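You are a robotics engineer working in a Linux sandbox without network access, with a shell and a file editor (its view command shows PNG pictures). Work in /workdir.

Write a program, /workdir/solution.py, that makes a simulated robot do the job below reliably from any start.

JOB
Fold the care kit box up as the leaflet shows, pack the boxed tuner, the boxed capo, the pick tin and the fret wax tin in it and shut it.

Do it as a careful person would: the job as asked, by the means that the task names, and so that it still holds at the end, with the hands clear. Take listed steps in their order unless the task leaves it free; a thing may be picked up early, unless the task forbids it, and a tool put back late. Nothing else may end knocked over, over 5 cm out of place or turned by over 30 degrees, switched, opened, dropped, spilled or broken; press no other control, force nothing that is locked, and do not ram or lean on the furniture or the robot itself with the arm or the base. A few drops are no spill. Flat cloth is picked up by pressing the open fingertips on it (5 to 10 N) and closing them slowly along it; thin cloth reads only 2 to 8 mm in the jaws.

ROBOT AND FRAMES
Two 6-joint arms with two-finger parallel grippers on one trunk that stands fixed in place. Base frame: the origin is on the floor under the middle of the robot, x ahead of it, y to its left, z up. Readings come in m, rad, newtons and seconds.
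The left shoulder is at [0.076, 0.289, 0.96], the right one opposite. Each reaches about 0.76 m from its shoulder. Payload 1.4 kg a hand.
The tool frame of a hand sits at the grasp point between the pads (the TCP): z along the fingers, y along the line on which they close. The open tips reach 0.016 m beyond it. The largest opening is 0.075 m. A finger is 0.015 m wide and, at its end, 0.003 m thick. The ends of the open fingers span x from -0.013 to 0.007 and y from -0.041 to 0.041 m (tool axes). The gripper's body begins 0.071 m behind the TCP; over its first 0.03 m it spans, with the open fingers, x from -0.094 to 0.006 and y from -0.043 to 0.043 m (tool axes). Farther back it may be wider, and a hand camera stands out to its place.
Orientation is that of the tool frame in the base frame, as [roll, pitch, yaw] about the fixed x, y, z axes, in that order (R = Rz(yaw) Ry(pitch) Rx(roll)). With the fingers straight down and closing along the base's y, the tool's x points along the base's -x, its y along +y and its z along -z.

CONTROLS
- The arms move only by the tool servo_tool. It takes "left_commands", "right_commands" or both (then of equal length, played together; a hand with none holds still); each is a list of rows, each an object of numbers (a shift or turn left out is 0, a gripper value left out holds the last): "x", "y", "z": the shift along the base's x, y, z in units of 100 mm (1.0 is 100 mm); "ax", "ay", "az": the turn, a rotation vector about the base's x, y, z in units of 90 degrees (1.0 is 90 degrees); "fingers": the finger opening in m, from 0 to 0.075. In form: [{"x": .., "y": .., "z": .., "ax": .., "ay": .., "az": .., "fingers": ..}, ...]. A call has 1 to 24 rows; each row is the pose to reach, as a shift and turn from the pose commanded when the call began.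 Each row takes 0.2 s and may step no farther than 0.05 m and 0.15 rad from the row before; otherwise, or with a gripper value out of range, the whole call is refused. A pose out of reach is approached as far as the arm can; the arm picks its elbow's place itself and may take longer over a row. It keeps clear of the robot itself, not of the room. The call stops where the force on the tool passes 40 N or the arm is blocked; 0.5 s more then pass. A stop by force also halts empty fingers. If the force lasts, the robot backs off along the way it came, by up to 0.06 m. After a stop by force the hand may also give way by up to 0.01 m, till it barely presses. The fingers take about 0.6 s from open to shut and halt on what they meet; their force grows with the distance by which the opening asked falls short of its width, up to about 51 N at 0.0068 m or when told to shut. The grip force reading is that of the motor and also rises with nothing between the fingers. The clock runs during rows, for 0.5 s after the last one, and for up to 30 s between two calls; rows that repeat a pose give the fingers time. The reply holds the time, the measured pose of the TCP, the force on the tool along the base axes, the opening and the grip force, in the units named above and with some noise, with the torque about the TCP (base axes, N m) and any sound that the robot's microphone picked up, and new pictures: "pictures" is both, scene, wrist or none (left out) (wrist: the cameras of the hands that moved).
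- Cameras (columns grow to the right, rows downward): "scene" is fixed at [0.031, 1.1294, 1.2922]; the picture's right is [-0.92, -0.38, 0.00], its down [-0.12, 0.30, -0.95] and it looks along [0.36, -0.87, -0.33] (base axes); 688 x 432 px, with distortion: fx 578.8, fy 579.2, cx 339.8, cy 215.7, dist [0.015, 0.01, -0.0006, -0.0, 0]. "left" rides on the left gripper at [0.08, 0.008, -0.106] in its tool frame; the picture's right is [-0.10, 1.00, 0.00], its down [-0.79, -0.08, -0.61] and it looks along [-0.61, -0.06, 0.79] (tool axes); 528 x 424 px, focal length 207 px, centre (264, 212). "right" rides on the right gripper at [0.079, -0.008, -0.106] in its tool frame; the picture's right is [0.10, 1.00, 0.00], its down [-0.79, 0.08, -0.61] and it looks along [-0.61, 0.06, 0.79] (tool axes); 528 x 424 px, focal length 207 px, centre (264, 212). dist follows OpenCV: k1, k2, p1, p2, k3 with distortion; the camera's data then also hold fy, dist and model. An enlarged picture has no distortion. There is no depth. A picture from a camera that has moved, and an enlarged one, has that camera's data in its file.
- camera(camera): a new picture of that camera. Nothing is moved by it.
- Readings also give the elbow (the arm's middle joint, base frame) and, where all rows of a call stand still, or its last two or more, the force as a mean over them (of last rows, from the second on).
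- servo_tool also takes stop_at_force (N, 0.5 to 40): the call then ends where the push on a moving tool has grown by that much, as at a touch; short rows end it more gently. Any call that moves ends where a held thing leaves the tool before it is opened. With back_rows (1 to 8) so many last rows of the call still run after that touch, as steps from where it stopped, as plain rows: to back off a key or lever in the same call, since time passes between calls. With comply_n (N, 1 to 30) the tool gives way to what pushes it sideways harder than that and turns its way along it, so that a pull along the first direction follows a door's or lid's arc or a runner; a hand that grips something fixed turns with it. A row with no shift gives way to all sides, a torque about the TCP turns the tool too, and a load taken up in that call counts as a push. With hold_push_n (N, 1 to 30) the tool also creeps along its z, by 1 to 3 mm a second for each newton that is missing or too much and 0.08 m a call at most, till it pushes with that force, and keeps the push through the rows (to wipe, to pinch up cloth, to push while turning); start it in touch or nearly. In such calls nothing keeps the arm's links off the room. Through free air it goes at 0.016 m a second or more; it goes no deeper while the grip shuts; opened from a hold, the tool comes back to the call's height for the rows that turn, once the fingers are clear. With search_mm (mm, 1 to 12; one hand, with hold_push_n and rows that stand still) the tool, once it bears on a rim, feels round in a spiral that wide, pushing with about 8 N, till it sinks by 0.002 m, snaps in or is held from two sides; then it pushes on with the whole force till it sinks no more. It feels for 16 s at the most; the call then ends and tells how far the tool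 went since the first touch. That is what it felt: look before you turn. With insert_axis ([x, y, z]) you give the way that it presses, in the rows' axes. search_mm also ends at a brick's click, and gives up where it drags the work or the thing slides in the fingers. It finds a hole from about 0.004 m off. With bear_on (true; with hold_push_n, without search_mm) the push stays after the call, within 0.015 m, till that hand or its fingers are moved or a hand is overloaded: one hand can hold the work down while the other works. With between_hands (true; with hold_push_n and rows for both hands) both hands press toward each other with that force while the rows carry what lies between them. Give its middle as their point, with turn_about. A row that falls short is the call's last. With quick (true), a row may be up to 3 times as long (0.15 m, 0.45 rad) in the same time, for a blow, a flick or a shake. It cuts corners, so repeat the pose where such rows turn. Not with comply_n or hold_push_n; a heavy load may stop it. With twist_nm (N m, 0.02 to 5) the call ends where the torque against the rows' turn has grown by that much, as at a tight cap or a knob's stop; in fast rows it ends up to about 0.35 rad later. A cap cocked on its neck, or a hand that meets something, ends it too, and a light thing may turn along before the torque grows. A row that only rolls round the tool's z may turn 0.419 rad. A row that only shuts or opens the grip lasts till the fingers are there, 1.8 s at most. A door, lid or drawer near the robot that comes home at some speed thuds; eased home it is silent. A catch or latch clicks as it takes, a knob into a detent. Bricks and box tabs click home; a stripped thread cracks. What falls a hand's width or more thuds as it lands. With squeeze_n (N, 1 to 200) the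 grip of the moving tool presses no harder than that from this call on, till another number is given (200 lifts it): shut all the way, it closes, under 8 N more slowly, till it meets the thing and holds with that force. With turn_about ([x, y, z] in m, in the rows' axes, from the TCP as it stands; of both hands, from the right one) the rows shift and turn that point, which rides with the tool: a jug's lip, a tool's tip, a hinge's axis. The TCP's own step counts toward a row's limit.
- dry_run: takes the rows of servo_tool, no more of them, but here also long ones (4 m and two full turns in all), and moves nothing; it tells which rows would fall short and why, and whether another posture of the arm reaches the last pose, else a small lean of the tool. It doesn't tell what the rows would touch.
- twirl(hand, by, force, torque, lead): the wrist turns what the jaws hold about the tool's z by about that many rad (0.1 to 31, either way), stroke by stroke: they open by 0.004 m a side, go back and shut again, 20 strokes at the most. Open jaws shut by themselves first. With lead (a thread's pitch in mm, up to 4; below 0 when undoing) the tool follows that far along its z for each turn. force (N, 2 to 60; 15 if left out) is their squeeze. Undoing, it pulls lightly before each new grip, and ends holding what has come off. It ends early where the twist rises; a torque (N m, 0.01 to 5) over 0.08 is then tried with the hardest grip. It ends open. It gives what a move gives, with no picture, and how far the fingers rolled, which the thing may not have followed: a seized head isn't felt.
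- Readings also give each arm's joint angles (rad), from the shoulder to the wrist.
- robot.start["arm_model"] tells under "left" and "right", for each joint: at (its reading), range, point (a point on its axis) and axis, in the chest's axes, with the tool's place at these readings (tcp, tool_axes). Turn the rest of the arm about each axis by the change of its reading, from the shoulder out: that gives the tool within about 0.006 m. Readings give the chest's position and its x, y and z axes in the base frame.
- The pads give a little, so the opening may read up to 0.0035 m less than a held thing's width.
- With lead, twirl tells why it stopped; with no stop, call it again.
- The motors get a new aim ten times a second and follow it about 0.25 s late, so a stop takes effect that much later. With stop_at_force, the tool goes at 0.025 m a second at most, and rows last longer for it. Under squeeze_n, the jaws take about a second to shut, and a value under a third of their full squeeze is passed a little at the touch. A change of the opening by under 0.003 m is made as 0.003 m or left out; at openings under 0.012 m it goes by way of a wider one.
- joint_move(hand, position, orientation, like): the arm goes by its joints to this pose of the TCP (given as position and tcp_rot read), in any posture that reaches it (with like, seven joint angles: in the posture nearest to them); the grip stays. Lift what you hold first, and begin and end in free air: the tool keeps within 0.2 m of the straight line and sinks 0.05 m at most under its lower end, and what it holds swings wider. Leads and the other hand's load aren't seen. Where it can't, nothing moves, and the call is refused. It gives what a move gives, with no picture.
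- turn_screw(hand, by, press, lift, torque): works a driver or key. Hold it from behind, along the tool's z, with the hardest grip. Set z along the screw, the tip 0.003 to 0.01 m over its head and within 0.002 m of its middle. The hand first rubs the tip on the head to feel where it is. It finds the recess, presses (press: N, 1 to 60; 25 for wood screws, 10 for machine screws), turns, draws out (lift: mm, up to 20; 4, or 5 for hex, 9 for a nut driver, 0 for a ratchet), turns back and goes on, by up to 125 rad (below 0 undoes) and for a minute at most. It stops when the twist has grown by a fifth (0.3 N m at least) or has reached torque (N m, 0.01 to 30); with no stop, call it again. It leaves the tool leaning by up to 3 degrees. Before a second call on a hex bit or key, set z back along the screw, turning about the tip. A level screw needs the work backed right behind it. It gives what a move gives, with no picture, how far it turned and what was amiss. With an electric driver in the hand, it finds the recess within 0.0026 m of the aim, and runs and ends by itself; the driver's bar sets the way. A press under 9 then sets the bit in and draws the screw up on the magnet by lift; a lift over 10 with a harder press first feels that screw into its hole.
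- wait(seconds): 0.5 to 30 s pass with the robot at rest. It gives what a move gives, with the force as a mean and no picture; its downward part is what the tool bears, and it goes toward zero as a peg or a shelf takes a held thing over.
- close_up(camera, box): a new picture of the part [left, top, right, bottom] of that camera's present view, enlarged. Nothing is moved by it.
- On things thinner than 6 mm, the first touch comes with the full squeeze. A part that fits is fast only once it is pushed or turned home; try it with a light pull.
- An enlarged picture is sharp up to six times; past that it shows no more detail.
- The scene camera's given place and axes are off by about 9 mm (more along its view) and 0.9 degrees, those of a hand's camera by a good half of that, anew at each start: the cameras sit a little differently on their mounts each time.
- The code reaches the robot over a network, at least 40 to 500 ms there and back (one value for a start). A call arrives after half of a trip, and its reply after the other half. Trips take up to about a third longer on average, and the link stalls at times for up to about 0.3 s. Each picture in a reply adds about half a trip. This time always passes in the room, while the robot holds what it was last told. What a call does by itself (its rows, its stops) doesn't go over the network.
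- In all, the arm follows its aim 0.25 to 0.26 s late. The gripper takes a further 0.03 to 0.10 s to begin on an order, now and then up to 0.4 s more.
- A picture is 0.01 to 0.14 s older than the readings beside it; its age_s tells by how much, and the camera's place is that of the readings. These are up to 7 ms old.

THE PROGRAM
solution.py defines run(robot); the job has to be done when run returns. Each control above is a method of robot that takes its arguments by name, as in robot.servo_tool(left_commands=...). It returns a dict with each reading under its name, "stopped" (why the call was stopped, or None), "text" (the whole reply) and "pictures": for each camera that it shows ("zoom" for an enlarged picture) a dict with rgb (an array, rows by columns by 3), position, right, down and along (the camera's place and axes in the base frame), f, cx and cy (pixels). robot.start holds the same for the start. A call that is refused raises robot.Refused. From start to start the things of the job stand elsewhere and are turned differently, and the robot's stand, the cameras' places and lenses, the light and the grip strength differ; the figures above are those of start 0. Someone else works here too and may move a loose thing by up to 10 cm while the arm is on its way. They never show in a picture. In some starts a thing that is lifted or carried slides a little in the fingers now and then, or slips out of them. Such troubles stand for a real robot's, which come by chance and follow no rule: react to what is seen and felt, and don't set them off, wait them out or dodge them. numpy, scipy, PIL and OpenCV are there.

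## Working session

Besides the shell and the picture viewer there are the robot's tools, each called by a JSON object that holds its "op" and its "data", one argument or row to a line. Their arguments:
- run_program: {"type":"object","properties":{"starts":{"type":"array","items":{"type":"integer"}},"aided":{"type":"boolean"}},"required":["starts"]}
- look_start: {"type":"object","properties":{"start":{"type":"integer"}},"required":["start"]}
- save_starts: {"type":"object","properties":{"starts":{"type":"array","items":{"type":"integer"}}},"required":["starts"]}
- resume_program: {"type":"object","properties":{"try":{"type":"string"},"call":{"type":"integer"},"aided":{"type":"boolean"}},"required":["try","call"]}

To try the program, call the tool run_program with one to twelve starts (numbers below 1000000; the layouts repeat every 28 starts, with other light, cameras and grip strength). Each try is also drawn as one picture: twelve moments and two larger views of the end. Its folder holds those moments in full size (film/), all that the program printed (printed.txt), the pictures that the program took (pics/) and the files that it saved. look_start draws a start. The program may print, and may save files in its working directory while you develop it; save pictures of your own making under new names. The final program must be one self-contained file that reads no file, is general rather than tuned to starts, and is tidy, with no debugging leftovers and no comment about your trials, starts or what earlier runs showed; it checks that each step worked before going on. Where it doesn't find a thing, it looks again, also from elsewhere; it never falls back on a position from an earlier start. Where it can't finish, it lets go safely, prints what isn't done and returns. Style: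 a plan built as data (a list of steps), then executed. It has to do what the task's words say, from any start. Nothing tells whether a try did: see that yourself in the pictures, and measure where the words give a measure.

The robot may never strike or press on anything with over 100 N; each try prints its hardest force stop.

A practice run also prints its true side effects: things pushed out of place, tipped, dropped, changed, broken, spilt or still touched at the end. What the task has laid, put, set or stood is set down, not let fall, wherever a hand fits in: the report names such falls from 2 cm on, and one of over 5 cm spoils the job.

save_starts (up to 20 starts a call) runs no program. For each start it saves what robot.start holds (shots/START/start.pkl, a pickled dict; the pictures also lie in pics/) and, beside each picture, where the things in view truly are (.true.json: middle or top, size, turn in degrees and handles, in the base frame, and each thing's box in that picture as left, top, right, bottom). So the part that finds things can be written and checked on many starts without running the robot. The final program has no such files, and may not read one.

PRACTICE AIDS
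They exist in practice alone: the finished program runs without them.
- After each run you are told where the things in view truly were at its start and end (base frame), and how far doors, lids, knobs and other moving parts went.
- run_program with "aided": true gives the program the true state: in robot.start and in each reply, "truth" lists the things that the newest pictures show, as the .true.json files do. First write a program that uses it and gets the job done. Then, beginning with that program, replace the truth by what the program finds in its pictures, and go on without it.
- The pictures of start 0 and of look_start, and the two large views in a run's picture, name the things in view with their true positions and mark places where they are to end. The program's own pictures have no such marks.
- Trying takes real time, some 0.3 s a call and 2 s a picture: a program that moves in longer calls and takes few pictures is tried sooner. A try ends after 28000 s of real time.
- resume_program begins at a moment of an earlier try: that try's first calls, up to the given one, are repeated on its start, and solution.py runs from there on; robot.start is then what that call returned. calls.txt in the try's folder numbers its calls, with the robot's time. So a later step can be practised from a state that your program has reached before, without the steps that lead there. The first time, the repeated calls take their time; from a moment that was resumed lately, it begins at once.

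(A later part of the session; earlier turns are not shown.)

```bash
cd /workdir && cat src/d_rig.py src/e_job.py
```

```text
class Goal:
    """A true tool pose with an opening, and a force that the tool is to exert at a point in its own axes."""
    def __init__(self,p,R,opening,force=(0,0,0),at=(0,0,TIP)):
        self.p,self.R,self.opening,self.force,self.at=np.array(p,float),R,opening,np.array(force,float),np.array(at,float)
    def but(self,**changes): return Goal(**{**vars(self),**changes})
    def shifted(self,d): return self.but(p=self.p+d)
    def eased(self): return self.but(force=(0,0,0))
    def raised(self,height): return self.eased().shifted(Z*height)
    def backed(self,distance): return self.eased().shifted(-self.R[:,2]*distance)
    def toward(self,o,u):
        def mix(a,b): return a+(b-a)*u
        return Goal(mix(self.p,o.p),rot(rotvec(o.R@self.R.T)*u)@self.R,o.opening,mix(self.force,o.force),mix(self.at,o.at))
    def gap(self,o): return np.linalg.norm(o.p-self.p)+0.001*np.linalg.norm(o.force-self.force),np.linalg.norm(rotvec(o.R@self.R.T))
def finger_end(R,opening,finger):
    """In tool axes, the lowest spot on the end of one finger (+1 or -1 along the tool's y, 0 for the middle)."""
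    return vec(-0.002-0.006*np.tanh(R[2,0]*12),finger*opening/2,TIP)
def tip_goal(point,R,opening=0.0,finger=0,force=(0,0,0)):
    """The goal that puts a finger's end at a point."""
    at=finger_end(R,opening,finger)
    return Goal(point-R@at,R,opening,force,at)
TRIM=vec(0.04,0.04,0.04,0.08,0.11,0.11)
class Rig:
    """Both arms, moved and read in true coordinates."""
    def __init__(self,robot):
        self.robot,self.reply=robot,robot.start; self.arms={h:Arm(h) for h in SIDE}
        self.command={h:self.read(h) for h in SIDE}; self.trim={h:np.zeros(6) for h in SIDE}
        self.goal={h:Goal(*self.pose(h),OPEN) for h in SIDE}; self.carrying=False; self.heard=''; self.adrift=set(SIDE)
    def read(self,h): return np.array(self.reply[h+'_position']),Rotation.from_euler('xyz',self.reply[h+'_tcp_rot']).as_matrix()
    def opening(self,h): return self.reply[h+'_opening']
    def force(self,h): return np.linalg.norm(self.reply[h+'_contact_force'])
    def bent(self,h): return self.arms[h].bent(inverse(h,*self.read(h))[0],inverse(h,*self.command[h])[0])
    def pose(self,h): return self.arms[h].pose(self.bent(h))
    def tip(self,h,finger=0):
        p,R=self.pose(h)
        return p+R@finger_end(R,self.opening(h),finger)
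    def view(self,h):
        """The hand camera's picture of the last reply, or else a new one."""
        pictures=self.reply.get('pictures') or {}
        picture=pictures[h] if h in pictures else self.robot.camera(camera=h)['pictures'][h]
        return View(self.arms[h],picture,self.read(h),self.bent(h),self.opening(h),(*self.pose(OTHER[h]),self.opening(OTHER[h])))
    def wait(self,seconds):
        self.reply=self.robot.wait(seconds=seconds); self.heard+=str(self.reply.get('heard',''))
    def realign(self,h):
        """A stop leaves the commanded pose known only roughly; a move by the joints, made in free air, fixes it again."""
        p,R=self.command[h]; self.adrift.discard(h); angles=Rotation.from_matrix(R).as_euler('xyz')
        self.reply=self.robot.joint_move(hand=h,position=p.tolist(),orientation=angles.tolist(),like=list(self.reply[h+'_joint angles']))
    def row(self,h,goal,trim):
        _,command,margin=self.arms[h].aim(goal)
        if margin<0: raise Trouble(f'the {h} hand cannot reach {goal.p.round(3)}')
        return (*chain(h,command+trim)[:2],goal.opening)
    def move(self,step=0.035,hold=1,look=False,squeeze=None,**paths):
        """Takes each named hand through its goal or list of goals; step is the way made in one row."""
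        paths={h:[self.goal[h]]+(g if isinstance(g,list) else [g]) for h,g in paths.items()}; rows={h:[] for h in paths}
        for i in range(1,max(map(len,paths.values()))):
            legs={h:(g[min(i-1,len(g)-1)],g[min(i,len(g)-1)]) for h,g in paths.items()}
            n=max(1,*(int(np.ceil(max(a.gap(b)[0]/step,a.gap(b)[1]/min(0.13,step*8)))) for a,b in legs.values()))
            for h,(a,b) in legs.items():
                for j in range(1,n+1):
                    self.trim[h]=self.trim[h]*max(0,1-a.gap(b)[0]/n/0.03)
                    rows[h].append(self.row(h,a.toward(b,j/n),self.trim[h]))
        for h in paths: self.goal[h]=paths[h][-1]
        return self.play(rows,hold,look,squeeze)
    def settle(self,*hands,look=False):
        """Takes out what the joints' friction has left of the way to the goals."""
        for h in hands:
            error=self.arms[h].aim(self.goal[h])[0]-inverse(h,*self.read(h))[0]
            self.trim[h]=self.trim[h]+np.clip(error,-0.03,0.03)*0.8
        return self.play({h:[self.row(h,self.goal[h],self.trim[h])] for h in hands},1,look,None)
    def follow(self,limit=20,within=0.003,loose=vec(0,0,0),**goals):
        """Takes loaded fingertips to their goals, making up for what the load bends the arms, but not along the loose axes."""
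        self.goal.update(goals)
        for _ in range(4):
            self.play({h:[self.row(h,g,self.trim[h])] for h,g in goals.items()},1,False,None); there=True
            if max(map(self.force,goals))>limit: return False
            for h,g in goals.items():
                p,R=self.pose(h); miss=g.p+g.R@g.at-p-R@g.at; left=miss*loose
                error=inverse(h,g.p-left,g.R)[0]-inverse(h,p,R)[0]
                self.trim[h]=np.clip(self.trim[h]+np.clip(error,-0.03,0.03)*0.7,-TRIM,TRIM)
                there&=np.linalg.norm(miss-left)<within and np.abs(error).max()<0.04
            if there: break
        return True
    def play(self,rows,hold,look,squeeze):
        """Sends rows of commanded poses, split where they step too far; tells whether they all ran."""
        last={h:(*self.command[h],None) for h in rows}; fine={h:[] for h in rows}
        for poses in zip(*rows.values()):
            legs={h:(Goal(*last[h]),Goal(*pose)) for h,pose in zip(rows,poses)}
            n=max(1,*(int(np.ceil(max(a.gap(b)[0]/0.048,a.gap(b)[1]/0.145))) for a,b in legs.values()))
            for h,(a,b) in legs.items(): fine[h]+=[a.toward(b,(j+1)/n) for j in range(n)]
            last=dict(zip(rows,poses))
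        for goals in fine.values(): goals+=[goals[-1]]*hold
        count=max(map(len,fine.values())); first=0
        while first<count:
            call={'pictures':'wrist'} if look and first+24>=count else {}
            if squeeze: call['squeeze_n']=squeeze
            for h,goals in fine.items():
                p,R=self.command[h]
                call[h+'_commands']=[dict(zip(('x','y','z','ax','ay','az','fingers'),map(float,np.r_[(g.p-p)*10,rotvec(g.R@R.T)*2/np.pi,np.clip(g.opening,0,OPEN)]))) for g in goals[first:first+24]]
            self.reply=self.robot.servo_tool(**call); why=self.reply['stopped']; self.heard+=str(self.reply.get('heard',''))
            if why or any('reach' in key for key in self.reply):
                self.command.update({h:self.read(h) for h in fine}); self.adrift=set(SIDE)
                if why and 'left the tool' in why and not self.carrying:
                    done=int(why.split('row ')[1].split()[0].strip(':')) if 'row ' in why else 24
                    return self.play({h:[(g.p,g.R,g.opening) for g in goals[min(first+done,count)-1:]] for h,goals in fine.items()},0,look,squeeze)
                for h in fine: self.trim[h]=np.zeros(6); self.goal[h]=Goal(*self.pose(h),self.goal[h].opening)
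                raise Trouble(why or 'an arm fell short of its path')
            for h,goals in fine.items(): g=goals[first:first+24][-1]; self.command[h]=(g.p,g.R)
            first+=24
def finger_balls():
    """Balls (x, y beyond the pad, z, radius) that fill one finger."""
    balls=[]
    for up in np.arange(0.0015,0.07,0.007):
        back=np.interp(up,[0,0.02,0.055,0.07],[-0.011,-0.027,-0.06,-0.09]); r=np.interp(up,[0,0.028,0.065],[0.0015,0.0036,0.01])
        balls+=[(x,r,TIP-up,r) for x in np.linspace(back+r,0.005-r,int((0.005-back)/(0.006+r))+1)]
    return np.array(balls)
FINGER=finger_balls()
PALM=np.array([(x,y,-0.073,0.017) for x in(-0.08,-0.056,-0.032,-0.008) for y in(-0.03,0,0.03)]+[(-0.044,0,z,0.03) for z in(-0.1,-0.125,-0.15,-0.175)]+[(0.086,0,-0.115,0.026)]+[(x,0,-0.115,0.012) for x in(0,0.02,0.04,0.06)])
def arm_balls(h,q,opening):
    """Balls (place and radius) that fill an arm at these joint angles, the fingers' first."""
    p,R,axes,(_,shoulder,elbow,knuckle,wrist,_)=chain(h,q)
    hand=np.concatenate([FINGER*[1,s,1,1]+[0,s*opening/2,0,0] for s in(1,-1)]+[PALM]); hand[:,:3]=hand[:,:3]@R.T+p
    motor=axes[4]*SIDE[h]; fore=elbow+rot(-axes[1]*0.74)@(knuckle-elbow)*0.28
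    rods=((shoulder,elbow,0.04,8),(fore,knuckle,0.04,8),(knuckle-axes[3]*0.02,knuckle+axes[3]*0.02,0.034,2),(wrist+motor*0.035,wrist+motor*0.066,0.033,2),(knuckle,wrist+motor*0.035,0.027,3))
    return np.concatenate([hand,[(*(a+(b-a)*k/(n-1)),r) for a,b,r,n in rods for k in range(n)]])
class Body:
    """An arm at a goal: its balls where they truly are and where the robot reckons them, and its joints' leeway."""
    def __init__(self,arm,goal):
        _,command,self.leeway=arm.aim(goal); shift=arm.shift(arm.x)
        self.balls=arm_balls(arm.h,inverse(arm.h,goal.p-shift,goal.R)[0],goal.opening)+(*shift,0); self.reckoned=arm_balls(arm.h,command,goal.opening)
    def above(self,z): return self.balls[self.balls[:,2]>z]
    def platform_gap(self):
        def gap(balls): return np.min(np.linalg.norm(np.maximum(np.abs(balls[:,:3]-(0,0,0.839))-(0.162,0.43,0.029),0),axis=1)-balls[:,3])
        return min(gap(self.reckoned),gap(self.balls)+0.015)
    def arm_gap(self,other):
        def gap(a,b): return np.min(cdist(a[:,:3],b[:,:3])-a[:,3:]-b[:,3])
        return min(gap(self.reckoned,other.reckoned),gap(self.balls,other.balls)+0.015)
def card_gap(balls,frames,skip=()):
    gaps=[1]
    for name,(R,t) in frames.items():
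        if name not in skip:
            local=(balls[:,:3]-t)@R; outline=PANELS[name].outline
            gaps.append(np.min(np.linalg.norm(local-np.clip(local,outline.min(0),outline.max(0)),axis=1)-balls[:,3])-HALF)
    return min(gaps)
def crossings(h,a,b):
    """Paths from a to b: with evenly turning joints, straight, and bowed toward the robot or with the fingers tipped away."""
    qa,qb=inverse(h,a.p,a.R)[0],inverse(h,b.p,b.R)[0]
    shares=np.linspace(0,1,int(max(np.abs(qb-qa).max()/0.06,a.gap(b)[0]/0.025))+2)[1:]; even=[Goal(*chain(h,qa+(qb-qa)*u)[:2],b.opening) for u in shares]
    yield even
    for bow,tip in((0,0),(0.08,0),(0,25),(0.08,25),(0.15,0)):
        yield [Goal(a.p+(b.p-a.p)*u-X*bow*sin(180*u),turn(Y,-tip*sin(180*u))@g.R,b.opening) for g,u in zip(even,shares)]
def lifted(arm,goal,height):
    """A goal raised toward a height as far as the arm reaches."""
    goals=(goal.raised(z-goal.p[2]) for z in np.arange(height,goal.p[2],-0.012))
    return next((g for g in goals if arm.aim(g)[2]>0.08),goal.eased())
class Job:
    """What is known of the table, and the moves and looks that all steps share."""
    def __init__(self,robot):
        self.rig=Rig(robot); self.goods=make_goods(); self.angles=dict.fromkeys(PANELS,0.0)
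        self.board=None; self.load=None; self.sights={}; self.pictures=[]; self.chosen=[]; self.shunned=[]; self.expect(); self.put_box(0.43,0.08,0)
    def put_box(self,x,y,yaw):
        """Notes the box's place; what lies in it goes along."""
        R,t=turn(Z,yaw),vec(x,y,BOARD_Z+HALF)
        for good in self.lying():
            if PANELS['base'].covers((good.p-self.t)[None]@self.R)[0]: good.p,good.R=t+R@self.R.T@(good.p-self.t),R@self.R.T@good.R
        self.place,self.R,self.t=vec(x,y,yaw),R,t
    def expect(self,names=(),*shapes):
        """Notes that these panels are about to move, and the shapes they may end in, the likeliest first."""
        self.doubt=names,shapes or({},); self.angles.update(self.doubt[1][0])
    def at(self,x,y,z=0):
        """A point given in mm from the middle of the box's floor."""
        return self.t+self.R@vec(x,y,z)/1000+Z*HALF
    def axes(self,yaw,lean_x=0,lean_y=0): return self.R@hand_axes(yaw,lean_x,lean_y)
    def frames(self,**angles): return panel_frames(self.R,self.t,{**self.angles,**angles})
    def swing(self,name,along,**angles): return Swing(self.frames(**angles),name,along)
    def lying(self,but=None): return [good for good in self.goods.values() if good.p is not None and good is not but]
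    def body(self,h,goal): return Body(self.rig.arms[h],goal)
    def slack(self,body,but=None):
        """How far an arm stays from its limits, the platform, the leaflet and the goods; it is usable above zero."""
        gaps=[(body.leeway-0.11)/10,body.platform_gap()-0.028]+[good.gap(body.balls)-0.002 for good in self.lying(but)]
        return min(gaps+[self.board.leaflet_gap(body.balls)-0.005] if self.board else gaps)
    def reaches(self,h,*goals): return all(self.slack(self.body(h,goal))>0 for goal in goals)
    def penalty(self,h,goal):
        """The extra cost of a goal that is like one which has run into trouble."""
        return 10*sum(h==hand and sum(goal.gap(other))<0.08 for hand,other in self.shunned)
    def route(self,h,goal):
        """The lowest way up, across and down to a goal that keeps clear of everything, or else the one that does so best."""
        here=self.rig.goal[h].eased(); frames=self.frames(); other=self.body(OTHER[h],self.rig.goal[OTHER[h]]); arm=self.rig.arms[h]; routes=[]
        def room(g,across):
            body=self.body(h,g); balls=body.balls; gaps=[(body.leeway-0.03)/5,body.platform_gap()-0.024,body.arm_gap(other)-0.03]
            if across:
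                for points in self.carried(h,g): balls=np.r_[balls,np.c_[points,np.zeros(len(points))]]
                gaps+=[card_gap(balls,frames)-0.014,np.min(balls[:,2]-balls[:,3])-BOARD_Z-0.015]+[good.gap(balls)-0.012 for good in self.lying()]
                if self.board: gaps.append(self.board.leaflet_gap(balls)-0.001)
            return min(gaps)
        for high in(0.8,0.83,0.86,0.9,0.95,1.0):
            a,b=lifted(arm,here,high),lifted(arm,goal,high)
            ends=min(room(a,True),room(b,True),room(here.toward(a,0.5),False),room(goal.toward(b,0.5),False))
            for path in crossings(h,a,b):
                across=[lifted(arm,g,high) for g in path]; least=min(ends,*(room(g,True) for g in across if ends>-0.01),1)
                routes.append((least,[a,a]+across[2:-1:3]+[b,b,goal]))
                if least>0: return routes[-1]
        return max(routes,key=lambda route:route[0])
    def travel(self,h,goal,look=False):
        room,path=self.route(h,goal)
        if room<-0.003 and goal.gap(parked(h))[0]>0.01 and not self.load:
            self.travel(h,parked(h)); room,path=self.route(h,goal)
        if room<-0.01: raise Trouble(f'the {h} hand has no clear way')
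        if h in self.rig.adrift: self.rig.move(**{h:path[0]}); self.rig.realign(h)
        self.rig.move(**{h:path},step=0.04,look=look)
    def park(self,h):
        """Takes a hand out of the way; the other one goes first where it hems this one in."""
        rooms={hand:self.route(hand,parked(hand))[0] for hand in SIDE if self.rig.goal[hand].gap(parked(hand))[0]>0.01}
        if h in rooms:
            if rooms[h]<min(-0.002,rooms.get(OTHER[h],-1)): self.travel(OTHER[h],parked(OTHER[h]))
            self.travel(h,parked(h))
    def view_from(self,h,goal):
        """Takes a picture from a goal, with the other hand out of the way."""
        self.park(OTHER[h]); self.travel(h,goal); self.rig.move(**{h:goal},look=True)
        return self.rig.view(h)
    def vantages(self,target,distance):
        """Hands and goals from which a point shows ahead of the open fingers, with what it costs to go there."""
        frames=self.frames()
        for h,s in SIDE.items():
            for yaw in range(-135,136,45):
                for lean_x,lean_y in((0,0),(-22,0),(22,0),(0,25),(0,-22),(-20,22),(-35,0)):
                    R=hand_axes(yaw,lean_x,s*lean_y); goal=Goal(target-R[:,2]*distance,R,OPEN); body=self.body(h,goal)
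                    if self.slack(body)>0.003 and card_gap(body.balls,frames)>0.025:
                        yield np.hypot(lean_x,lean_y)/40+goal.gap(parked(h))[0]*3+abs(yaw)/150,h,goal
    def outlooks(self,names,distance):
        """Hands and goals for looking at the box, first those from which the angles of these panels show best."""
        frames=self.frames(); middles=[t+R@PANELS[name].outline.mean(0) for name,(R,t) in frames.items() if name in names]
        turned=[(name,self.frames(**{name:self.angles[name]+5})) for name in names]; found=[]
        for cost,h,goal in self.vantages(np.mean(middles or [self.at(0,-30,20)],0),distance):
            mount,mask=self.sights[h]; camera=mount.carried(goal.p,goal.R); edges=card_edges(camera,frames,mask,self.board)
            shows=[np.sum(np.minimum(np.abs(edges.misses(camera,other))/4,1)*(1+edges.on_board)) for name,other in turned]
            found.append((np.sum(np.sqrt(shows))/max(1,len(names))*2+np.sqrt(np.sum(0.2+edges.on_board))-cost,h,goal,camera.t))
        taken=[]
        for _,h,goal,eye in sorted(found,key=lambda f:-f[0]):
            if all(np.linalg.norm(eye-before)>0.1 for before in taken):
                taken.append(eye)
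                yield h,goal
    def carried(self,h,goal):
        """The points of what a hand holds when it stands at a goal."""
        return [goal.p+self.load.solid@goal.R.T] if self.load and self.load.hand==h else []
    def card_fit(self,views):
        solids=[good.points() for good in self.lying()]+[points for h in SIDE for points in self.carried(h,self.rig.goal[h])]
        return CardFit(views,self.board,solids,self.place,self.angles)
    def measure(self,views):
        """Fits the box's place and the angles that are in doubt to pictures; tells whether the box shows."""
        names,guesses=self.doubt
        fixed=[name for name in PANELS if not any(name in family(other) for other in names)]; fits,results=[],[]
        for spans in((),(0.03,),(0.12,0.03)):
            fit=self.card_fit(views)
            for span in spans: fit.search(fixed,span)
            fit.refine(fixed,[],0.008,(10,6,4,3)); fits.append(fit); fit=max(fits,key=lambda f:f.quality(fixed))
            if spans and fit.quality(fixed)>0.77: break
        placed_well=fit.quality(fixed)>0.55
        for guess in guesses:
            fit.angles={**self.angles,**guess}
            for name in names*(1+(len(names)>1)): fit.scan(name,100 if len(guesses)==1 else 20)
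            results.append((fit.score(PANELS),fit.angles))
        fit.angles=max(results,key=lambda result:result[0])[1]
        loose=[name for name in PANELS if name in names or fit.angles[name]>8]; fit.refine(PANELS,loose,0.003,(3,2))
        if placed_well and fit.quality(PANELS)<0.73:
            for name in loose*2: fit.scan(name,30)
        if fit.quality(PANELS)<0.69: return False
        self.put_box(*fit.place); self.angles={**fit.angles,**LOCKED} if fit.angles['W']>78 else fit.angles; self.expect()
        return True
    def inspect(self):
        """Looks at the box from two sides, and from others if need be, for its place and the angles that are in doubt."""
        names=self.doubt[0]
        for distance in(0.1 if names else 0.15,0.21):
            views=[]
            for h,goal in itertools.islice(self.outlooks(names,distance),3):
                views.append(self.view_from(h,goal))
                if len(views)>1 and self.measure(views[-2:]): return
        raise Trouble('the box does not show')
    def confirm(self,h):
        """Makes sure by the hand's picture that the box is still in its place, and corrects that place."""
        fit=self.card_fit([self.rig.view(h)]); fit.refine(PANELS,[],0.003,(6,4,3)); support=fit.support(PANELS)
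        if len(support)<40: return
        if support.mean()<0.55: raise Trouble('the box is not where it was')
        self.put_box(*fit.place)
    def screened(self,view,good,near):
        """Mask of what may hide a good near a point: the hands, and the walls that stand before it."""
        hidden=view.hidden(4); camera=view.camera()
        for name,(R,t) in self.frames().items():
            if self.angles[name]>30 and card_depth(camera,{name:(R,t)},camera.pixels(near+good.solid)).min()<camera.local(near)[2]:
                camera.fill_hull(hidden,PANELS[name].outline@R.T+t)
        return hidden
    def trace(self,view,good):
        """Tells by its outline in a picture whether a good lies flat about where it was put, and corrects its pose."""
        support,p,R=trace_good(good,view,self.screened(view,good,good.p))
        if support>0.72: good.p,good.R=p,R
        return support>0.72
    def spot(self,view,good,near=None):
        """Finds a good by its colour, if near is given only close to that point; tells whether it shows."""
        hidden=view.hidden(4) if near is None else self.screened(view,good,near)
        found=[f for f in find_good(good,view,self.board,hidden) if f[0]<2.7 and (near is None or np.linalg.norm(f[1]-near)<0.13)]
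        if found: _,good.p,good.R=min(found,key=lambda f:f[0])
        return bool(found)
    def glance(self,target,distance,tried):
        """A picture of a point from the nearest vantage that is unlike those tried."""
        for _,h,goal in sorted(self.vantages(target,distance),key=lambda v:v[0]):
            if all(goal.gap(before)[0]>0.08 or goal.gap(before)[1]>1.2 for before in tried):
                tried.append(goal)
                return self.view_from(h,goal)
        return None
    def seek(self,good):
        """Looks for a good where it was last seen, and then all over the table."""
        spots=[self.board.t+self.board.R@vec(x,y,BOARD_Z) for y in(0.34,-0.34,0.1,-0.1) for x in(-0.07,0.07)]; tried=[]
        last,good.p=good.p,None
        if last is not None: spots=[last]*2+sorted(spots,key=lambda spot:np.linalg.norm(spot-last))
        for target in spots+[self.at(0,0)]+spots:
            view=self.glance(target,0.17,tried)
            if view and self.spot(view,good): return
        raise Trouble(f'the {good.name} does not show')
def parked(h): return Goal((0.34,0.42*SIDE[h],0.95),DOWN,OPEN)
SURVEY=[(0,0.05,0.92,0,0,0),(-0.02,-0.03,0.85,40,-20,-15),(0,0.13,0.85,0,-10,30),(-0.09,0.05,0.84,-70,15,10),(0.08,0,0.84,-90,-28,0),(0,0,0.87,-100,-5,20)]
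def survey(job,h):
    """Pictures of the flat blank from postures that differ in every joint; from farther off too, if few of them show it."""
    s=SIDE[h]; views=[]; job.park(OTHER[h])
    for back in(0,0.03,0.06):
        for x,y,z,yaw,lean_x,lean_y in SURVEY:
            wish=Goal((job.t[0]+x-back,job.t[1]-0.04+s*y,z+back),hand_axes(s*yaw,lean_x,s*lean_y),OPEN)
            goals=(wish.toward(wish.but(p=vec(0.38,0.2*s,z+back)),u) for u in np.linspace(0,1,21))
            for goal in itertools.islice((g for g in goals if job.reaches(h,g)),1):
                job.rig.move(**{h:goal},step=0.045,hold=2,look=True); views.append(job.rig.view(h))
        if sum(align(view,job.frames()) is not None for view in views)>4: return views
    raise Trouble(f'the {h} camera does not show the blank well')
def find_blank(job):
    """Finds the flat blank and learns from pictures of it how the arms and their cameras truly stand."""
    rig=job.rig; job.board=None; job.sights={}
    for arm in rig.arms.values(): arm.x=Arm.PRIOR.copy()
    def views():
        yield [rig.view(h) for h in SIDE]
        for y in(0.1,-0.05,0.25): yield [job.view_from('left' if y>0 else 'right',Goal((0.34,y,1.0),DOWN,OPEN))]
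    for pictures in views():
        score,place=max(best_place([view],[flat_outline()],(0.44,0.08,0),(0.2,0.32,27),(0.008,0.008,4.5),0.01) for view in pictures)
        if score>0.08: break
    else: raise Trouble('the blank does not show')
    job.put_box(*place); job.pictures=survey(job,'left')+survey(job,'right')
    for _ in range(2):
        shots=[(view,edges,view.finger_edges()) for view in job.pictures for edges in[align(view,job.frames())] if edges]
        place,miss=calibrate(rig.arms,shots,job.place); job.put_box(*place)
    for h in SIDE: rig.goal[h]=Goal(*rig.pose(h),OPEN); rig.trim[h]=np.zeros(6)
    job.sights={view.arm.h:(view.on_tool(),view.hidden(6,other=False)) for view in job.pictures}
    job.inspect()
    return miss<0.5 and np.all(np.abs(job.place-place)<(0.004,0.004,1.5))
def find_goods(job):
    """Finds the packing board and the four goods."""
    views=[job.glance(vec(job.t[0]-0.02,job.t[1]-0.06+y,BOARD_Z),0.22,[]) for y in(-0.32,0.32)]; views=[view for view in views if view]
    board,score=search_board(job.pictures[::2]+views*2,job.t[:2]-(0,0.05))
    if score<0.02: return False
    job.board=board
    for good in job.goods.values():
        if not any(job.spot(view,good) for view in views): job.seek(good)
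    return True
```

```bash
cd /workdir && ./lk 104 all; ./lk 103; ./lk 105; cat src/h_plan.py
```

```text
== 104_start5
341 7/10/63 @-23,133,32 F1,4,-1 b395,36 | 344 25/11/60 @-23,122,48 F1,2,-2 b395,36 | 347 39/10/61 @-20,108,60 F0,4,-1 b395,36 | 351 62/9/61 @-18,80,69 F2,1,5 b395,37 | 353 76/10/60 @-18,63,68 F-5,3,4 b395,37 | 356 82/12/69 @-17,56,62 F-1,0,5 b395,37 | 361 91/10/85 @-16,47,51 F4,-4,16 b396,37 | 370 87/9/100 @-22,60,47 F6,-4,4 b391,43 | 375 91/8/98 @-24,51,45 F0,2,5 b391,43 | 378 91/9/101 @-22,43,41 F1,1,4 b391,43 | 381 91/13/107 @-20,46,33 F-2,2,10 b391,43 | 386 89/9/114 @-17,46,30 F-5,1,2 b392,43 | 390 89/9/115 @-19,46,30 F0,-2,0 b392,43 | 392 89/8/115 @-21,47,31 F1,-6,-1 b392,44 | 394 89/8/117 @-20,48,32 F0,-5,-1 b392,44 | 396 89/7/116 @-18,50,34 F1,-5,-1 b392,44 | 398 88/8/116 @-19,50,33 F-2,-1,0 b392,44 | 400 88/8/118 @-20,49,32 F-2,-1,0 b392,44 | 402 88/8/118 @-20,49,31 F-3,0,0 b392,44 | 405 88/7/118 @-17,50,31 F-2,0,3 b392,44 | 407 89/8/123 @-18,52,28 F3,-6,0 b392,44 | 409 90/9/129 @35,77,53 F4,-6,0 b392,44 | 411 90/11/130 @36,77,51 F1,-5,5 b392,44 | 416 90/19/129 @35,75,50 F-4,-5,16 b392,44 | 418 90/23/129 @34,76,48 F-4,-9,19 b392,44 | 420 90/32/127 @34,75,48 F-7,-10,24 b392,45 | 425 90/49/117 @43,71,47 F-3,-10,21 b392,45 | 430 89/73/99 @42,71,42 F-6,-8,23 b392,45 | 432 89/73/99 @43,72,41 F-5,-13,27 b392,46 | 434! 89/73/99 @43,71,42 F-6,-14,32 b393,46 | 439 88/69/91 @56,74,46 F-2,-7,12 b393,47 | 441 89/70/98 @55,75,44 F0,-10,12 b393,47 | 443 89/71/102 @55,73,44 F2,-10,15 b393,47 | 448 90/71/103 @56,70,45 F-2,-8,21 b393,47 | 453 90/69/111 @38,67,28 F5,-7,22 b392,48 | <464 measure True [1, -3, 0] W=49/52 I=74/72 [394.0, 46.0, 2.0]> | 474 52/38/72 @-20,80,52 F4,0,6 b392,50 | 476 65/38/71 @-20,69,52 F-4,3,4 b393,50 | 478 76/38/70 @-20,58,50 F-3,2,6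 b393,50 | 480 79/38/70 @-20,56,50 F-3,3,8 b393,50 | 482 84/38/70 @-20,54,47 F0,1,11 b393,50 | 491! 83/40/70 @-22,56,46 F4,-1,29 b392,50 | <500 measure True [1, -2, 0] W=51/52 I=74/71 [395.0, 50.0, 2.0]>
== 103_start13
380 90/10/132 @36,77,55 F4,-6,2 b378,44 | 382 90/12/132 @35,76,52 F0,-2,7 b378,44 | 387 90/21/131 @36,75,51 F-6,-7,18 b378,44 | 389 90/26/130 @34,76,50 F-6,-10,22 b378,44 | 391 90/38/127 @34,74,48 F-10,-10,26 b378,45 | 393 90/51/123 @33,73,45 F-9,-8,25 b379,45 | <>> 394 heard click, click> | 396 90/82/99 @34,72,42 F-12,-7,30 b379,45 | <405 measure True [-1, 0, 0] W=90/90 I=99/97 [380.0, 47.0, 0.0]>
== 105_start2
356 0/1/26 @20,30,-1 F-5,3,12 b404,29 | <362 measure True [-1, -2, 0] [406.0, 27.0, 1.0]> | 433 90/17/132 @37,78,54 F3,-8,0 b407,34 | 435 90/19/132 @36,77,52 F1,-7,6 b407,34 | 440 90/28/131 @37,75,52 F-5,-5,14 b407,34 | 445 90/41/127 @38,74,50 F-7,-8,18 b408,34 | 447 91/49/124 @38,74,49 F-8,-11,22 b408,35 | 449 90/64/116 @39,73,48 F-9,-10,23 b409,35 | <>> 450 heard click, click> | 454 90/83/97 @40,72,43 F-8,-6,26 b410,36 | <463 measure True [0, 1, 0] W=90/89 I=99/96 [412.0, 36.0, -0.0]>
Step=namedtuple('Step','what station action arguments tries')
PLAN=[Step('find the blank',None,find_blank,(),3),
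      Step('find the goods',None,find_goods,(),3),
      Step('clear the way',None,clear_way,(),6),
      Step('start the inner wall','out',pry,('I',),7),
      Step('start the near side','out',pry,('N',),7),
      Step('fold the near side up','out',fold_over,('N',),4),
      Step('start the far side','home',pry,('F',),7),
      Step('fold the far side up','home',fold_over,('F',),4),
      Step('fold the far front ear in','home',fold_ear,('FF',),4),
      Step('fold the near front ear in','home',fold_ear,('NF',),4),
      Step('fold the far back ear in','home',fold_ear,('FB',),4),
      Step('fold the near back ear in','home',fold_ear,('NB',),4),
      Step('stand the far side up','home',set_upright,('F',),3),
      Step('stand the near side up','home',set_upright,('N',),3),
      Step('roll the front wall over','home',roll_front,(),6),
      Step('start the near wing','out',pry,('NW',),7),
      Step('fold the near wing up','out',fold_over,('NW',),4),
      Step('start the far wing','home',pry,('FW',),7),
      Step('fold the far wing up','home',fold_over,('FW',),4),
      Step('start the lid flap','home',pry,('LF',),7),
      Step('fold the lid flap up','home',fold_over,('LF',),4),
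      Step('start the back wall','home',start_back,(),4),
      Step('raise the back wall','home',raise_back,(),4),
      *(Step(f'pack the {name}','home',pack,(name,),7) for name in SLOTS),
      Step('check the packing','home',check_packing,(),4),
      Step('shut the lid','home',shut,(),5)]
def let_go(job):
    """Sets down what is held, takes the load off the card, and draws both hands back."""
    rig=job.rig
    if job.load: put_back(job)
    for h in SIDE:
        here=Goal(*rig.pose(h),min(OPEN,rig.opening(h)+0.01)); away=lifted(rig.arms[h],here.backed(0.02),min(0.86,here.p[2]+0.08))
        with suppress(Trouble):
            if here.p[2]<0.93: rig.move(**{h:[here,here,here.backed(0.02),away]},step=0.015,squeeze=200)
    for h in SIDE:
        with suppress(Trouble): job.park(h)
    for h in SIDE: job.park(h)
def carry_out(job,step):
    """Tries a step till its check passes; after a trouble the hands let go and the box is looked at anew."""
    troubled=False; job.chosen=[]; job.shunned=[]
    for _ in range(step.tries):
        try:
            if troubled:
                let_go(job)
                if job.board: job.inspect()
            troubled=False
            if step.station: keep_station(job,step.station)
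            if step.action(job,*step.arguments): return True
        except (Trouble,job.rig.robot.Refused) as trouble:
            print(f'{step.what}: {trouble}'); troubled=True; job.shunned+=job.chosen
    return False
def run(robot):
    job=Job(robot); left=list(itertools.dropwhile(lambda step:carry_out(job,step),PLAN))
    try: let_go(job)
    except (Trouble,robot.Refused) as trouble: print(f'the hands are not clear: {trouble}')
    print('Not done: '+', '.join(step.what for step in left) if left else 'The box is folded, packed and shut.')
```

```bash
cd /workdir && sed -n 1,60p src/b_card.py; grep -n "STIFF" src/a_math.py | head -3; grep -E "^   f (356|361|370|375|378|476|478|480|482|491) " runs/104_start5/log.txt | cut -c1-200; grep -n "^   f" runs/104_start5/log.txt | wc -l
```

```text
def both_sides(points): return list(points)+[(-x,y) for x,y in reversed(points)]
class Panel:
    """A flat part of the blank; its outline is in the axes of the unfolded blank."""
    def __init__(self,parent,crease,outward,outline):
        self.parent=parent; self.outline=np.c_[np.array(outline)/1000,np.zeros(len(outline))]
        self.crease=vec(*crease,0)/1000; self.outward=vec(*outward,0); self.axis=np.cross(self.outward,Z)
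        points,normals=[],[]
        for a,b in zip(self.outline,np.roll(self.outline,-1,0)):
            n=int(np.linalg.norm(b-a)/0.005)
            points+=[a+(b-a)*(i+0.5)/n for i in range(n)]; normals+=[unit(np.cross(b-a,Z))]*n
        self.points,self.normals=np.array(points),np.array(normals)
        self.bounds=ConvexHull(self.outline[:,:2]).equations
    def covers(self,points,margin=0.0): return (points[:,:2]@self.bounds[:,:2].T+self.bounds[:,2]<margin).all(1)
def make_panels():
    """The blank in mm: x across it, y toward the front wall, origin in the middle of the base."""
    P={'base':Panel(None,(0,0),(0,1),both_sides([(86.5,-76.6),(86.5,76.5)])),
       'W':Panel('base',(0,76.5),(0,1),both_sides([(86.8,76.5),(86.8,124.6)])),
       'T':Panel('W',(0,124.6),(0,1),both_sides([(83,124.6),(83,131.6)])),
       'I':Panel('T',(0,131.6),(0,1),both_sides([(81.7,131.6),(81.7,177),(64,177),(62,180),(31,180),(29,177)])),
       'B':Panel('base',(0,-76.6),(0,-1),both_sides([(86.5,-124.6),(86.5,-76.6)])),
       'L':Panel('B',(0,-124.6),(0,-1),both_sides([(83,-268),(83,-124.6)])),
       'LF':Panel('L',(0,-267.8),(0,-1),both_sides([(65.5,-307.8),(77.5,-267.8)]))}
    wing=[(82,-261.5),(122,-246),(122,-174.5),(113.6,-158.3),(106.3,-146.3),(98,-137.7),(90,-132.7),(82,-131.3)]
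    for n,s in(('F',1),('N',-1)):
        def mirrored(points,s=s): return [(s*x,y) for x,y in points][::s]
        P[n]=Panel('base',(s*86.5,0),(s,0),mirrored([(86.5,-73.6),(134.4,-73.6),(134.4,73.6),(86.5,73.6)]))
        P[n+'F']=Panel(n,(0,73.2),(0,1),mirrored([(89.5,73.2),(132.5,73.2),(132.5,113.5),(122,133.1),(89.5,133.1)]))
        P[n+'B']=Panel(n,(0,-73.2),(0,-1),mirrored([(89.5,-129.3),(122.5,-129.3),(132.5,-109),(132.5,-73.2),(89.5,-73.2)]))
        P[n+'W']=Panel('L',(s*82,0),(s,0),mirrored(wing))
    return P
PANELS=make_panels()
LOCKED={'W':90,'T':80,'I':99,'F':89,'N':89,'FF':90,'NF':90}
def panel_frames(R,t,angles):
    """For every panel, the rotation and shift from the unfolded blank's axes into the room."""
    frames={'base':(R,t)}
    for name,panel in PANELS.items():
        if panel.parent:
            R,t=frames[panel.parent]; fold=turn(panel.axis,angles.get(name,0))
            frames[name]=(R@fold,t+R@(panel.crease-fold@panel.crease))
    return frames
def placed(frames,names,points):
    out=np.empty_like(points)
    for name in set(names):
        k=names==name; out[k]=points[k]@frames[name][0].T+frames[name][1]
    return out
def flat_outline():
    """Points and normals of the flat blank's outline, at the board's level."""
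    points=np.concatenate([panel.points for panel in PANELS.values()]); normals=np.concatenate([panel.normals for panel in PANELS.values()])
    outer=~np.any([panel.covers(points+normals*0.008,0.002) for panel in PANELS.values()],0)
    return points[outer][::3]+Z*BOARD_Z,normals[outer][::3]
class Swing:
    """The plane in which a flap turns, so many mm along its crease."""
    def __init__(self,frames,name,along):
        panel=PANELS[name]; R,t=frames[panel.parent]
        self.origin=t+R@(panel.crease+np.abs(panel.axis)*along/1000); self.out,self.up,self.axis=R@panel.outward,R[:,2],R@panel.axis
    def ray(self,angle): return self.out*cos(angle)+self.up*sin(angle)
    def way(self,angle): return self.ray(angle+90)
    def back(self,angle,radius): return self.origin+self.ray(angle)*radius-self.way(angle)*HALF
class Board:
    """The packing board, which lies on the table."""
53:STIFF=vec(300,345,350,25,14,14)
104:        q,spare=inverse(self.h,goal.p-self.shift(self.x),goal.R); lead=torques(self.h,q,goal.force,goal.at)/STIFF
   f 356 l True W=82 T=12 I=69 N=77 want [-20.  57.  62.] is [-17.  56.  62.] [-1.  0.  5.] [395.  37.] -178.0
   f 361 l True W=91 T=10 I=85 N=79 want [-20.  54.  52.] is [-16.  47.  51.] [ 4. -4. 16.] [396.  37.] -178.0
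   f 370 l True W=87 T=9 I=100 N=81 want [-20.  50.  48.] is [-22.  60.  47.] [ 6. -4.  4.] [391.  43.] -178.0
   f 375 l True W=91 T=8 I=98 N=81 want [-20.  46.  45.] is [-24.  51.  45.] [-0.  2.  5.] [391.  43.] -178.0
   f 378 l True W=91 T=9 I=101 N=81 want [-20.  44.  40.] is [-22.  43.  41.] [1. 1. 4.] [391.  43.] -178.0
   f 476 l True W=65 T=38 I=71 N=81 want [-20.  70.  52.] is [-20.  69.  52.] [-4.  3.  4.] [393.  50.] -178.0
   f 478 l True W=76 T=38 I=70 N=84 want [-20.  58.  49.] is [-20.  58.  50.] [-3.  2.  6.] [393.  50.] -178.0
   f 480 l True W=79 T=38 I=70 N=86 want [-20.  56.  48.] is [-20.  56.  50.] [-3.  3.  8.] [393.  50.] -178.0
   f 482 l True W=84 T=38 I=70 N=90 want [-20.  54.  46.] is [-20.  54.  47.] [-0.  1. 11.] [393.  50.] -178.0
   f 491 l False W=83 T=40 I=70 N=91 want [-20.  51.  42.] is [-22.  56.  46.] [ 4. -1. 29.] [392.  50.] -178.0
41
```

```bash
cd /workdir && cat dev/dbg.py; sed -n '/^class CardFit/,$p' src/c_see.py
```

```text
import json,pickle,base64,sys,zlib,time,traceback
np.set_printoptions(precision=4,suppress=True,linewidth=200)
SHORT={'care kit box':'box','right front ear':'NF','left front ear':'FF','right back ear':'NB','left back ear':'FB','right side':'N','left side':'F','front wall':'W','wall top':'T','inner wall':'I','back wall':'B','lid':'L','lid flap':'LF','right lid wing':'NW','left lid wing':'FW'}
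def truth(r): return {SHORT.get(t['name'][13:],SHORT.get(t['name'],t['name'])):t for t in r.get('truth',[])}
CHEAT=False; STOP=None; LOG=open('log.txt','w')
def log(*a): print(*a,file=LOG,flush=True)
class Spy:
    def __init__(s,robot): s.r=robot; s.start=robot.start; s.Refused=robot.Refused; s.n=0; s.T=truth(robot.start); s.all=dict(s.T); s.top=0
    def __getattr__(s,k):
        def call(**a):
            r=getattr(s.r,k)(**a); s.n+=1; T=truth(r)
            if T: s.T=T; s.all.update(T)
            if 'left_contact_force' in r:
                F=[np.round(r[h+'_contact_force']).astype(int).tolist() for h in SIDE]
                log('    #',s.n,k[:5],*[f"{h[0]}{len(a[h+'_commands'])} {(np.array(r[h+'_position'])*1000).round().astype(int).tolist()} F{f} o{r[h+'_opening']*1000:.0f}" for h,f in zip(SIDE,F) if h+'_commands' in a],r.get('stopped') or '',r.get('heard',''))
            for key in r:
                if key not in s.start and key not in('stopped','text','pictures','truth') and not any(w in key for w in('joints allow','mean force','taken','stop')): log('  >>',s.n,key,str(r[key])[:150])
            return r
        return call
def pack_view(v): return dict(h=v.arm.h,rgb=v.rgb,mount=vars(v.mount),bent=v.bent,opening=v.opening,other=v.other,x=v.arm.x,tint=v.arm.board_tint)
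def draw(view,camera,frames):
    im=view.rgb[...,::-1].copy(); e=card_edges(camera,frames,view.hidden())
    for u in e.uv: cv2.circle(im,tuple(np.round(u).astype(int).tolist()),0,(255,0,255),-1)
    return im
class Dbg(Job):
    def __init__(s,robot):
        s.spy=Spy(robot); Job.__init__(s,s.spy); s.rig.job=s; s.first=0; s.off=None
        if 'RESUME' in globals():
            d,extra=min(((pickle.loads(zlib.decompress(base64.b64decode(b))),e) for b,e in RESUME),key=lambda c:abs(c[0].get('clock',0)-robot.start['clock'])*('clock' in c[0])+sum(np.linalg.norm(c[0]['command'][h][0]-robot.start[h+'_position']) for h in SIDE)+0.3*np.linalg.norm(c[0]['job']['place'][:2]-truth(robot.start).get('box',{'centre':c[0]['job']['place']})['centre'][:2])); exec(extra,globals()); s.spy.n=d['n']; s.first=globals().get('FIRST',d['k']); vars(s).update(d['job']); s.rig.command=d['command']; s.rig.trim=d['trim']
            for h in SIDE: vars(s.rig.arms[h]).update(d['arms'][h]); s.rig.goal[h]=Goal(**d['goal'][h]); s.sights[h]=(Camera(**d['sights'][h][0]),d['sights'][h][1])
            for n,(p,R) in d['goods'].items(): s.goods[n].p,s.goods[n].R=p,R
            s.board=Board(*d['board']); s.put_box(*s.place)
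    def mark(s,k):
        if not s.board: return
        d=dict(k=k,n=s.spy.n,clock=s.rig.reply['clock'],job=dict(place=s.place,angles=s.angles,off=s.off),command=s.rig.command,trim=s.rig.trim,arms={h:vars(s.rig.arms[h]) for h in SIDE},goal={h:vars(s.rig.goal[h]) for h in SIDE},
               sights={h:(vars(c),m) for h,(c,m) in s.sights.items()},goods={n:(g.p,g.R) for n,g in s.goods.items()},board=(*s.board.t[:2],s.board.yaw))
        open(f'mark_{k}.z','wb').write(zlib.compress(pickle.dumps(d)))
    def local(s,p): return ((p-s.t)@s.R*1000-[0,0,1.5]).round(1)
    def box_error(s):
        b=s.spy.all.get('box')
        if not b: return None
        e=s.place-[*b['centre'][:2],b['yaw']%360-180]
        if s.off is None: s.off=e
        return ((e-s.off)*[1000,1000,1]).round().astype(int).tolist()
    def keep(s,kind,views,before,**more):
        pickle.dump(dict(kind=kind,views=[pack_view(v) for v in views],before=before,after=(s.place,dict(s.angles)),T=dict(s.spy.all),board=s.board and (*s.board.t[:2],s.board.yaw),goods={n:(g.p,g.R) for n,g in s.goods.items()},off=s.off,**more),open(f'keep_{s.spy.n:03d}_{kind}.pkl','wb'))
    def measure(s,views):
        names,guesses=s.doubt; before=(s.place,dict(s.angles)); t0=time.time(); ok=Job.measure(s,views); T=s.spy.all; s.keep('measure',views,before,names=names,guesses=guesses)
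        wrong={n:T[n]['now'] for n in PANELS if n in T and abs(T[n]['now']-s.angles[n])>(6 if n not in('T','I') else 12)}
        log(' ',s.spy.n,'measure',ok,s.box_error(),*[f"{n}={s.angles[n]:.0f}"+(f"/{T[n]['now']:.0f}" if n in T else '') for n in PANELS if n in names or n in wrong],(s.place*[1000,1000,1]).round().tolist(),'WRONG'*bool(wrong))
        cv2.imwrite(f'fit_{s.spy.n:03d}.jpg',np.hstack([draw(v,v.camera(),s.frames()) for v in views]))
        if CHEAT:
            s.angles.update(wrong)
            if not ok or np.abs(s.box_error()).max()>6: b=T['box']; s.put_box(*(s.off+[*b['centre'][:2],b['yaw']%360-180])); log('   pose cheated'); ok=True
        return ok
    def confirm(s,h):
        before=(s.place,dict(s.angles)); view=s.rig.view(h)
        try: Job.confirm(s,h); log(' ',s.spy.n,'confirm',((s.place-before[0])*[1000,1000,1]).round(1).tolist(),s.box_error())
        except Trouble:
            log(' ',s.spy.n,'confirm FAILED',s.box_error())
            if not CHEAT or np.abs(s.box_error()).max()>6: raise
        finally: s.keep('confirm',[view],before)
    def trace(s,view,good):
        before=good.p; ok=Job.trace(s,view,good); t=s.spy.all.get(good.name)
        log(' ',s.spy.n,'spot',good.name,'trace' if ok else 'NOTRACE',(good.p*1000).round(),'box',s.local(good.p),*([((good.p-t['centre']-np.r_[s.off[:2],0])*1000).round(),t['tilt']] if t else []))
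        if not ok: s.keep('trace',[view],before,name=good.name,near=before)
        return ok
    def spot(s,view,good,near=None):
        before=good.p; ok=Job.spot(s,view,good,near); t=s.spy.all.get(good.name); s.keep('spot'+good.name[-5:].strip().replace(' ',''),[view],before,name=good.name,near=near)
        log(' ',s.spy.n,'spot',good.name,ok,*([(good.p*1000).round(),'box',s.local(good.p),f'tilt {np.degrees(np.arccos(abs(good.R[2,2]))):.0f}'] if ok else []),*([((good.p-t['centre']-np.r_[s.off[:2],0])*1000).round(),t['tilt']] if t and ok else []))
        return ok
WATCH=None; real_move=Rig.move
def watched(s,step=0.035,hold=1,look=False,squeeze=None,**paths):
    if not WATCH or step>0.021 or look: return real_move(s,step,hold,look,squeeze,**paths)
    paths={h:g if isinstance(g,list) else [g] for h,g in paths.items()}; n=max(map(len,paths.values())); k=WATCH[1]; job=s.job
    for i in range(0,n,k):
        real_move(s,step,hold*(i+k>=n),False,squeeze,**{h:g[i:i+k] or g[-1:] for h,g in paths.items()})
        for h in paths:
            r=job.spy.camera(camera=h); cv2.imwrite(f'x_{job.spy.n:03d}.jpg',np.asarray(r['pictures'][h]['rgb'])[...,::-1]); T=job.spy.all; g=s.goal[h]; p,R=s.pose(h)
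            log('   w',job.spy.n,h[0],*[f"{m}={T[m]['now']:.0f}" for m in WATCH[0].split() if m in T],'want',job.local(g.p+g.R@g.at).round(),'is',job.local(p+R@g.at).round(),np.round(s.reply[h+'_contact_force']),np.round(np.array(T['box']['centre'][:2])*1000))
Rig.move=watched; real_follow=Rig.follow; FWATCH=None
def followed(s,limit=20,within=0.003,loose=vec(0,0,0),**goals):
    ok=real_follow(s,limit,within,loose,**goals); job=s.job
    for h,g in goals.items():
        if FWATCH: r=job.spy.camera(camera=h); cv2.imwrite(f'x_{job.spy.n:03d}.jpg',np.asarray(r['pictures'][h]['rgb'])[...,::-1])
        T=job.spy.all; p,R=s.pose(h)
        log('   f' if FWATCH or not ok else '    #f',job.spy.n,h[0],ok,*[f"{m}={T[m]['now']:.0f}" for m in (FWATCH or '').split() if m in T],'want',job.local(g.p+g.R@g.at).round(),'is',job.local(p+R@g.at).round(),np.round(s.reply[h+'_contact_force']),*([np.round(np.array(T['box']['centre'][:2])*1000),T['box']['yaw']] if FWATCH else []))
    return ok
Rig.follow=followed
real_carry_out=carry_out; real_keep=keep_station
def keep_station(job,name):
    n=job.spy.n; before=job.place
    try: real_keep(job,name)
    except Exception as e: log('  TROUBLE in slide',job.spy.n,repr(e)); raise
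    if job.spy.n>n: log('  slid',((before-station(job,name))*[1000,1000,1]).round().astype(int).tolist(),'>',((job.place-station(job,name))*[1000,1000,1]).round().astype(int).tolist())
def run(robot):
    job=Dbg(robot); t0=time.time(); out=[]
    for k,step in enumerate(PLAN):
        if k<job.first: continue
        job.mark(k)
        if k==STOP: break
        log(k,step.what,'call',job.spy.n,f'{time.time()-t0:.0f}s'); count=[0]
        def action(*a):
            count[0]+=1
            try: return step.action(*a)
            except Exception as e: log('  TROUBLE',job.spy.n,repr(e)); raise
        try: ok=real_carry_out(job,step._replace(action=action))
        except Exception: traceback.print_exc(); ok=False
        if count[0]>1: out.append(f'{step.what} x{count[0]}')
        if not ok: print('FAILED',k,step.what); break
    else: k+=1
    print('steps',k,'calls',job.spy.n,f'{time.time()-t0:.0f}s',out)
    try: let_go(job)
    except Exception as e: print('let go',e)
def first_try(k,**patch):
    step=PLAN[k]; keep={n:globals()[n] for n in patch}; globals().update(patch)
    def action(*a):
        try: return step.action(*a)
        finally: globals().update(keep)
    PLAN[k]=step._replace(action=action)
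def say(job,tag,h='left',names='W T I',finger=0):
    r=job.spy.camera(camera=h); cv2.imwrite(f'x_{job.spy.n:03d}.jpg',np.asarray(r['pictures'][h]['rgb'])[...,::-1]); T=job.spy.T; rig=job.rig
    log('   s',job.spy.n,tag,*[f"{m}={T[m]['now']:.0f}" for m in names.split() if m in T],'tip',job.local(rig.tip(h,finger)).round(),np.round(rig.reply[h+'_contact_force']),f"o{rig.opening(h)*1000:.1f} g{rig.reply[h+'_gripper_force']:.0f}",rig.heard)
class CardFit:
    """The box's place and fold angles, fitted to some pictures whose cameras may each be slightly off."""
    def __init__(self,views,board,solids,place,angles):
        self.views,self.board,self.place,self.angles=views,board,vec(*place),dict(angles)
        self.cameras=[view.camera() for view in views]; self.masks=[view.hidden(4,solids) for view in views]
    def frames(self,place=None,**angles):
        x,y,yaw=self.place if place is None else place
        return panel_frames(turn(Z,yaw),vec(x,y,BOARD_Z+HALF),{**self.angles,**angles})
    def edges(self,panels,**angles):
        frames=self.frames(**angles)
        return [card_edges(camera,frames,mask,self.board,panels) for camera,mask in zip(self.cameras,self.masks)]
    def support(self,panels,**angles):
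        """For each point of these panels' edges, how well the pictures bear it out, from 0 to 1."""
        return np.concatenate([np.clip(edges.contrast(view,1).max(1),0,1) for view,edges in zip(self.views,self.edges(panels,**angles))])
    def score(self,panels,**angles): return np.sum(self.support(panels,**angles)-0.5)
    def quality(self,panels):
        support=self.support(panels)
        return support.sum()/(len(support)+3)
    def scan(self,name,span):
        """Takes the angle, up to span from the present one, that the pictures bear out best where no other edge lies."""
        start=self.angles[name]; tried=np.arange(max(-4,start-span),min(start+span,116),2.0); moving=family(name)
        rest=copy.copy(self); rest.masks=[mask.copy() for mask in self.masks]
        for mask,edges in zip(rest.masks,self.edges([other for other in PANELS if other not in moving])):
            for uv in edges.uv.round().astype(int).tolist(): cv2.circle(mask,uv,3,1,-1)
        self.angles[name]=max(tried,key=lambda a:rest.score(moving,**{name:a})-abs(a-start)*0.05)
    def refine(self,panels,loose,shift,reaches):
        """Fits the place, the cameras and the loose angles to the edges of these panels."""
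        place,cameras,angles=self.place,self.cameras,self.angles; count=3+6*len(cameras)
        sigma=np.r_[shift,shift,shift*400,[0.001,0.001,0.001,0.005,0.005,0.005]*len(cameras),[4]*len(loose)]; x=np.zeros(len(sigma))
        def state(x):
            return place+x[:3],[c.moved(d) for c,d in zip(cameras,x[3:count].reshape(-1,6))],{**angles,**{n:angles[n]+d for n,d in zip(loose,x[count:])}}
        def residuals(x):
            place,cameras,angles=state(x); frames=self.frames(place,**angles)
            return np.concatenate([edges.misses(camera,frames)*np.where(edges.on_board,0.6,0.3) for edges,camera in zip(found,cameras)])
        for reach in reaches:
            found=[edges.matched(view,reach) for view,edges in zip(self.views,self.edges(panels))]
            x=solve(residuals,x,sigma,reach/5,rounds=2)[0]; self.place,self.cameras,self.angles=state(x)
    def search(self,panels,span):
        """Looks for the box anywhere within span of its last place."""
        R,t=turn(Z,self.place[2]),vec(*self.place[:2],0); outlines=[]
        for camera,edges in zip(self.cameras,self.edges(panels)):
            edges=edges.only(edges.on_board); room=placed(self.frames(),edges.names,edges.points)
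            normals=camera.on_level(edges.uv+edges.normals,BOARD_Z)-camera.on_level(edges.uv,BOARD_Z)
            outlines.append((((room-t)@R)[::2],(normals@R/np.linalg.norm(normals,axis=1)[:,None])[::2]))
        self.place=vec(*best_place(self.views,outlines,self.place,(span,span,span*250),(span/16,span/16,span*30),span/16+0.002)[1])
```

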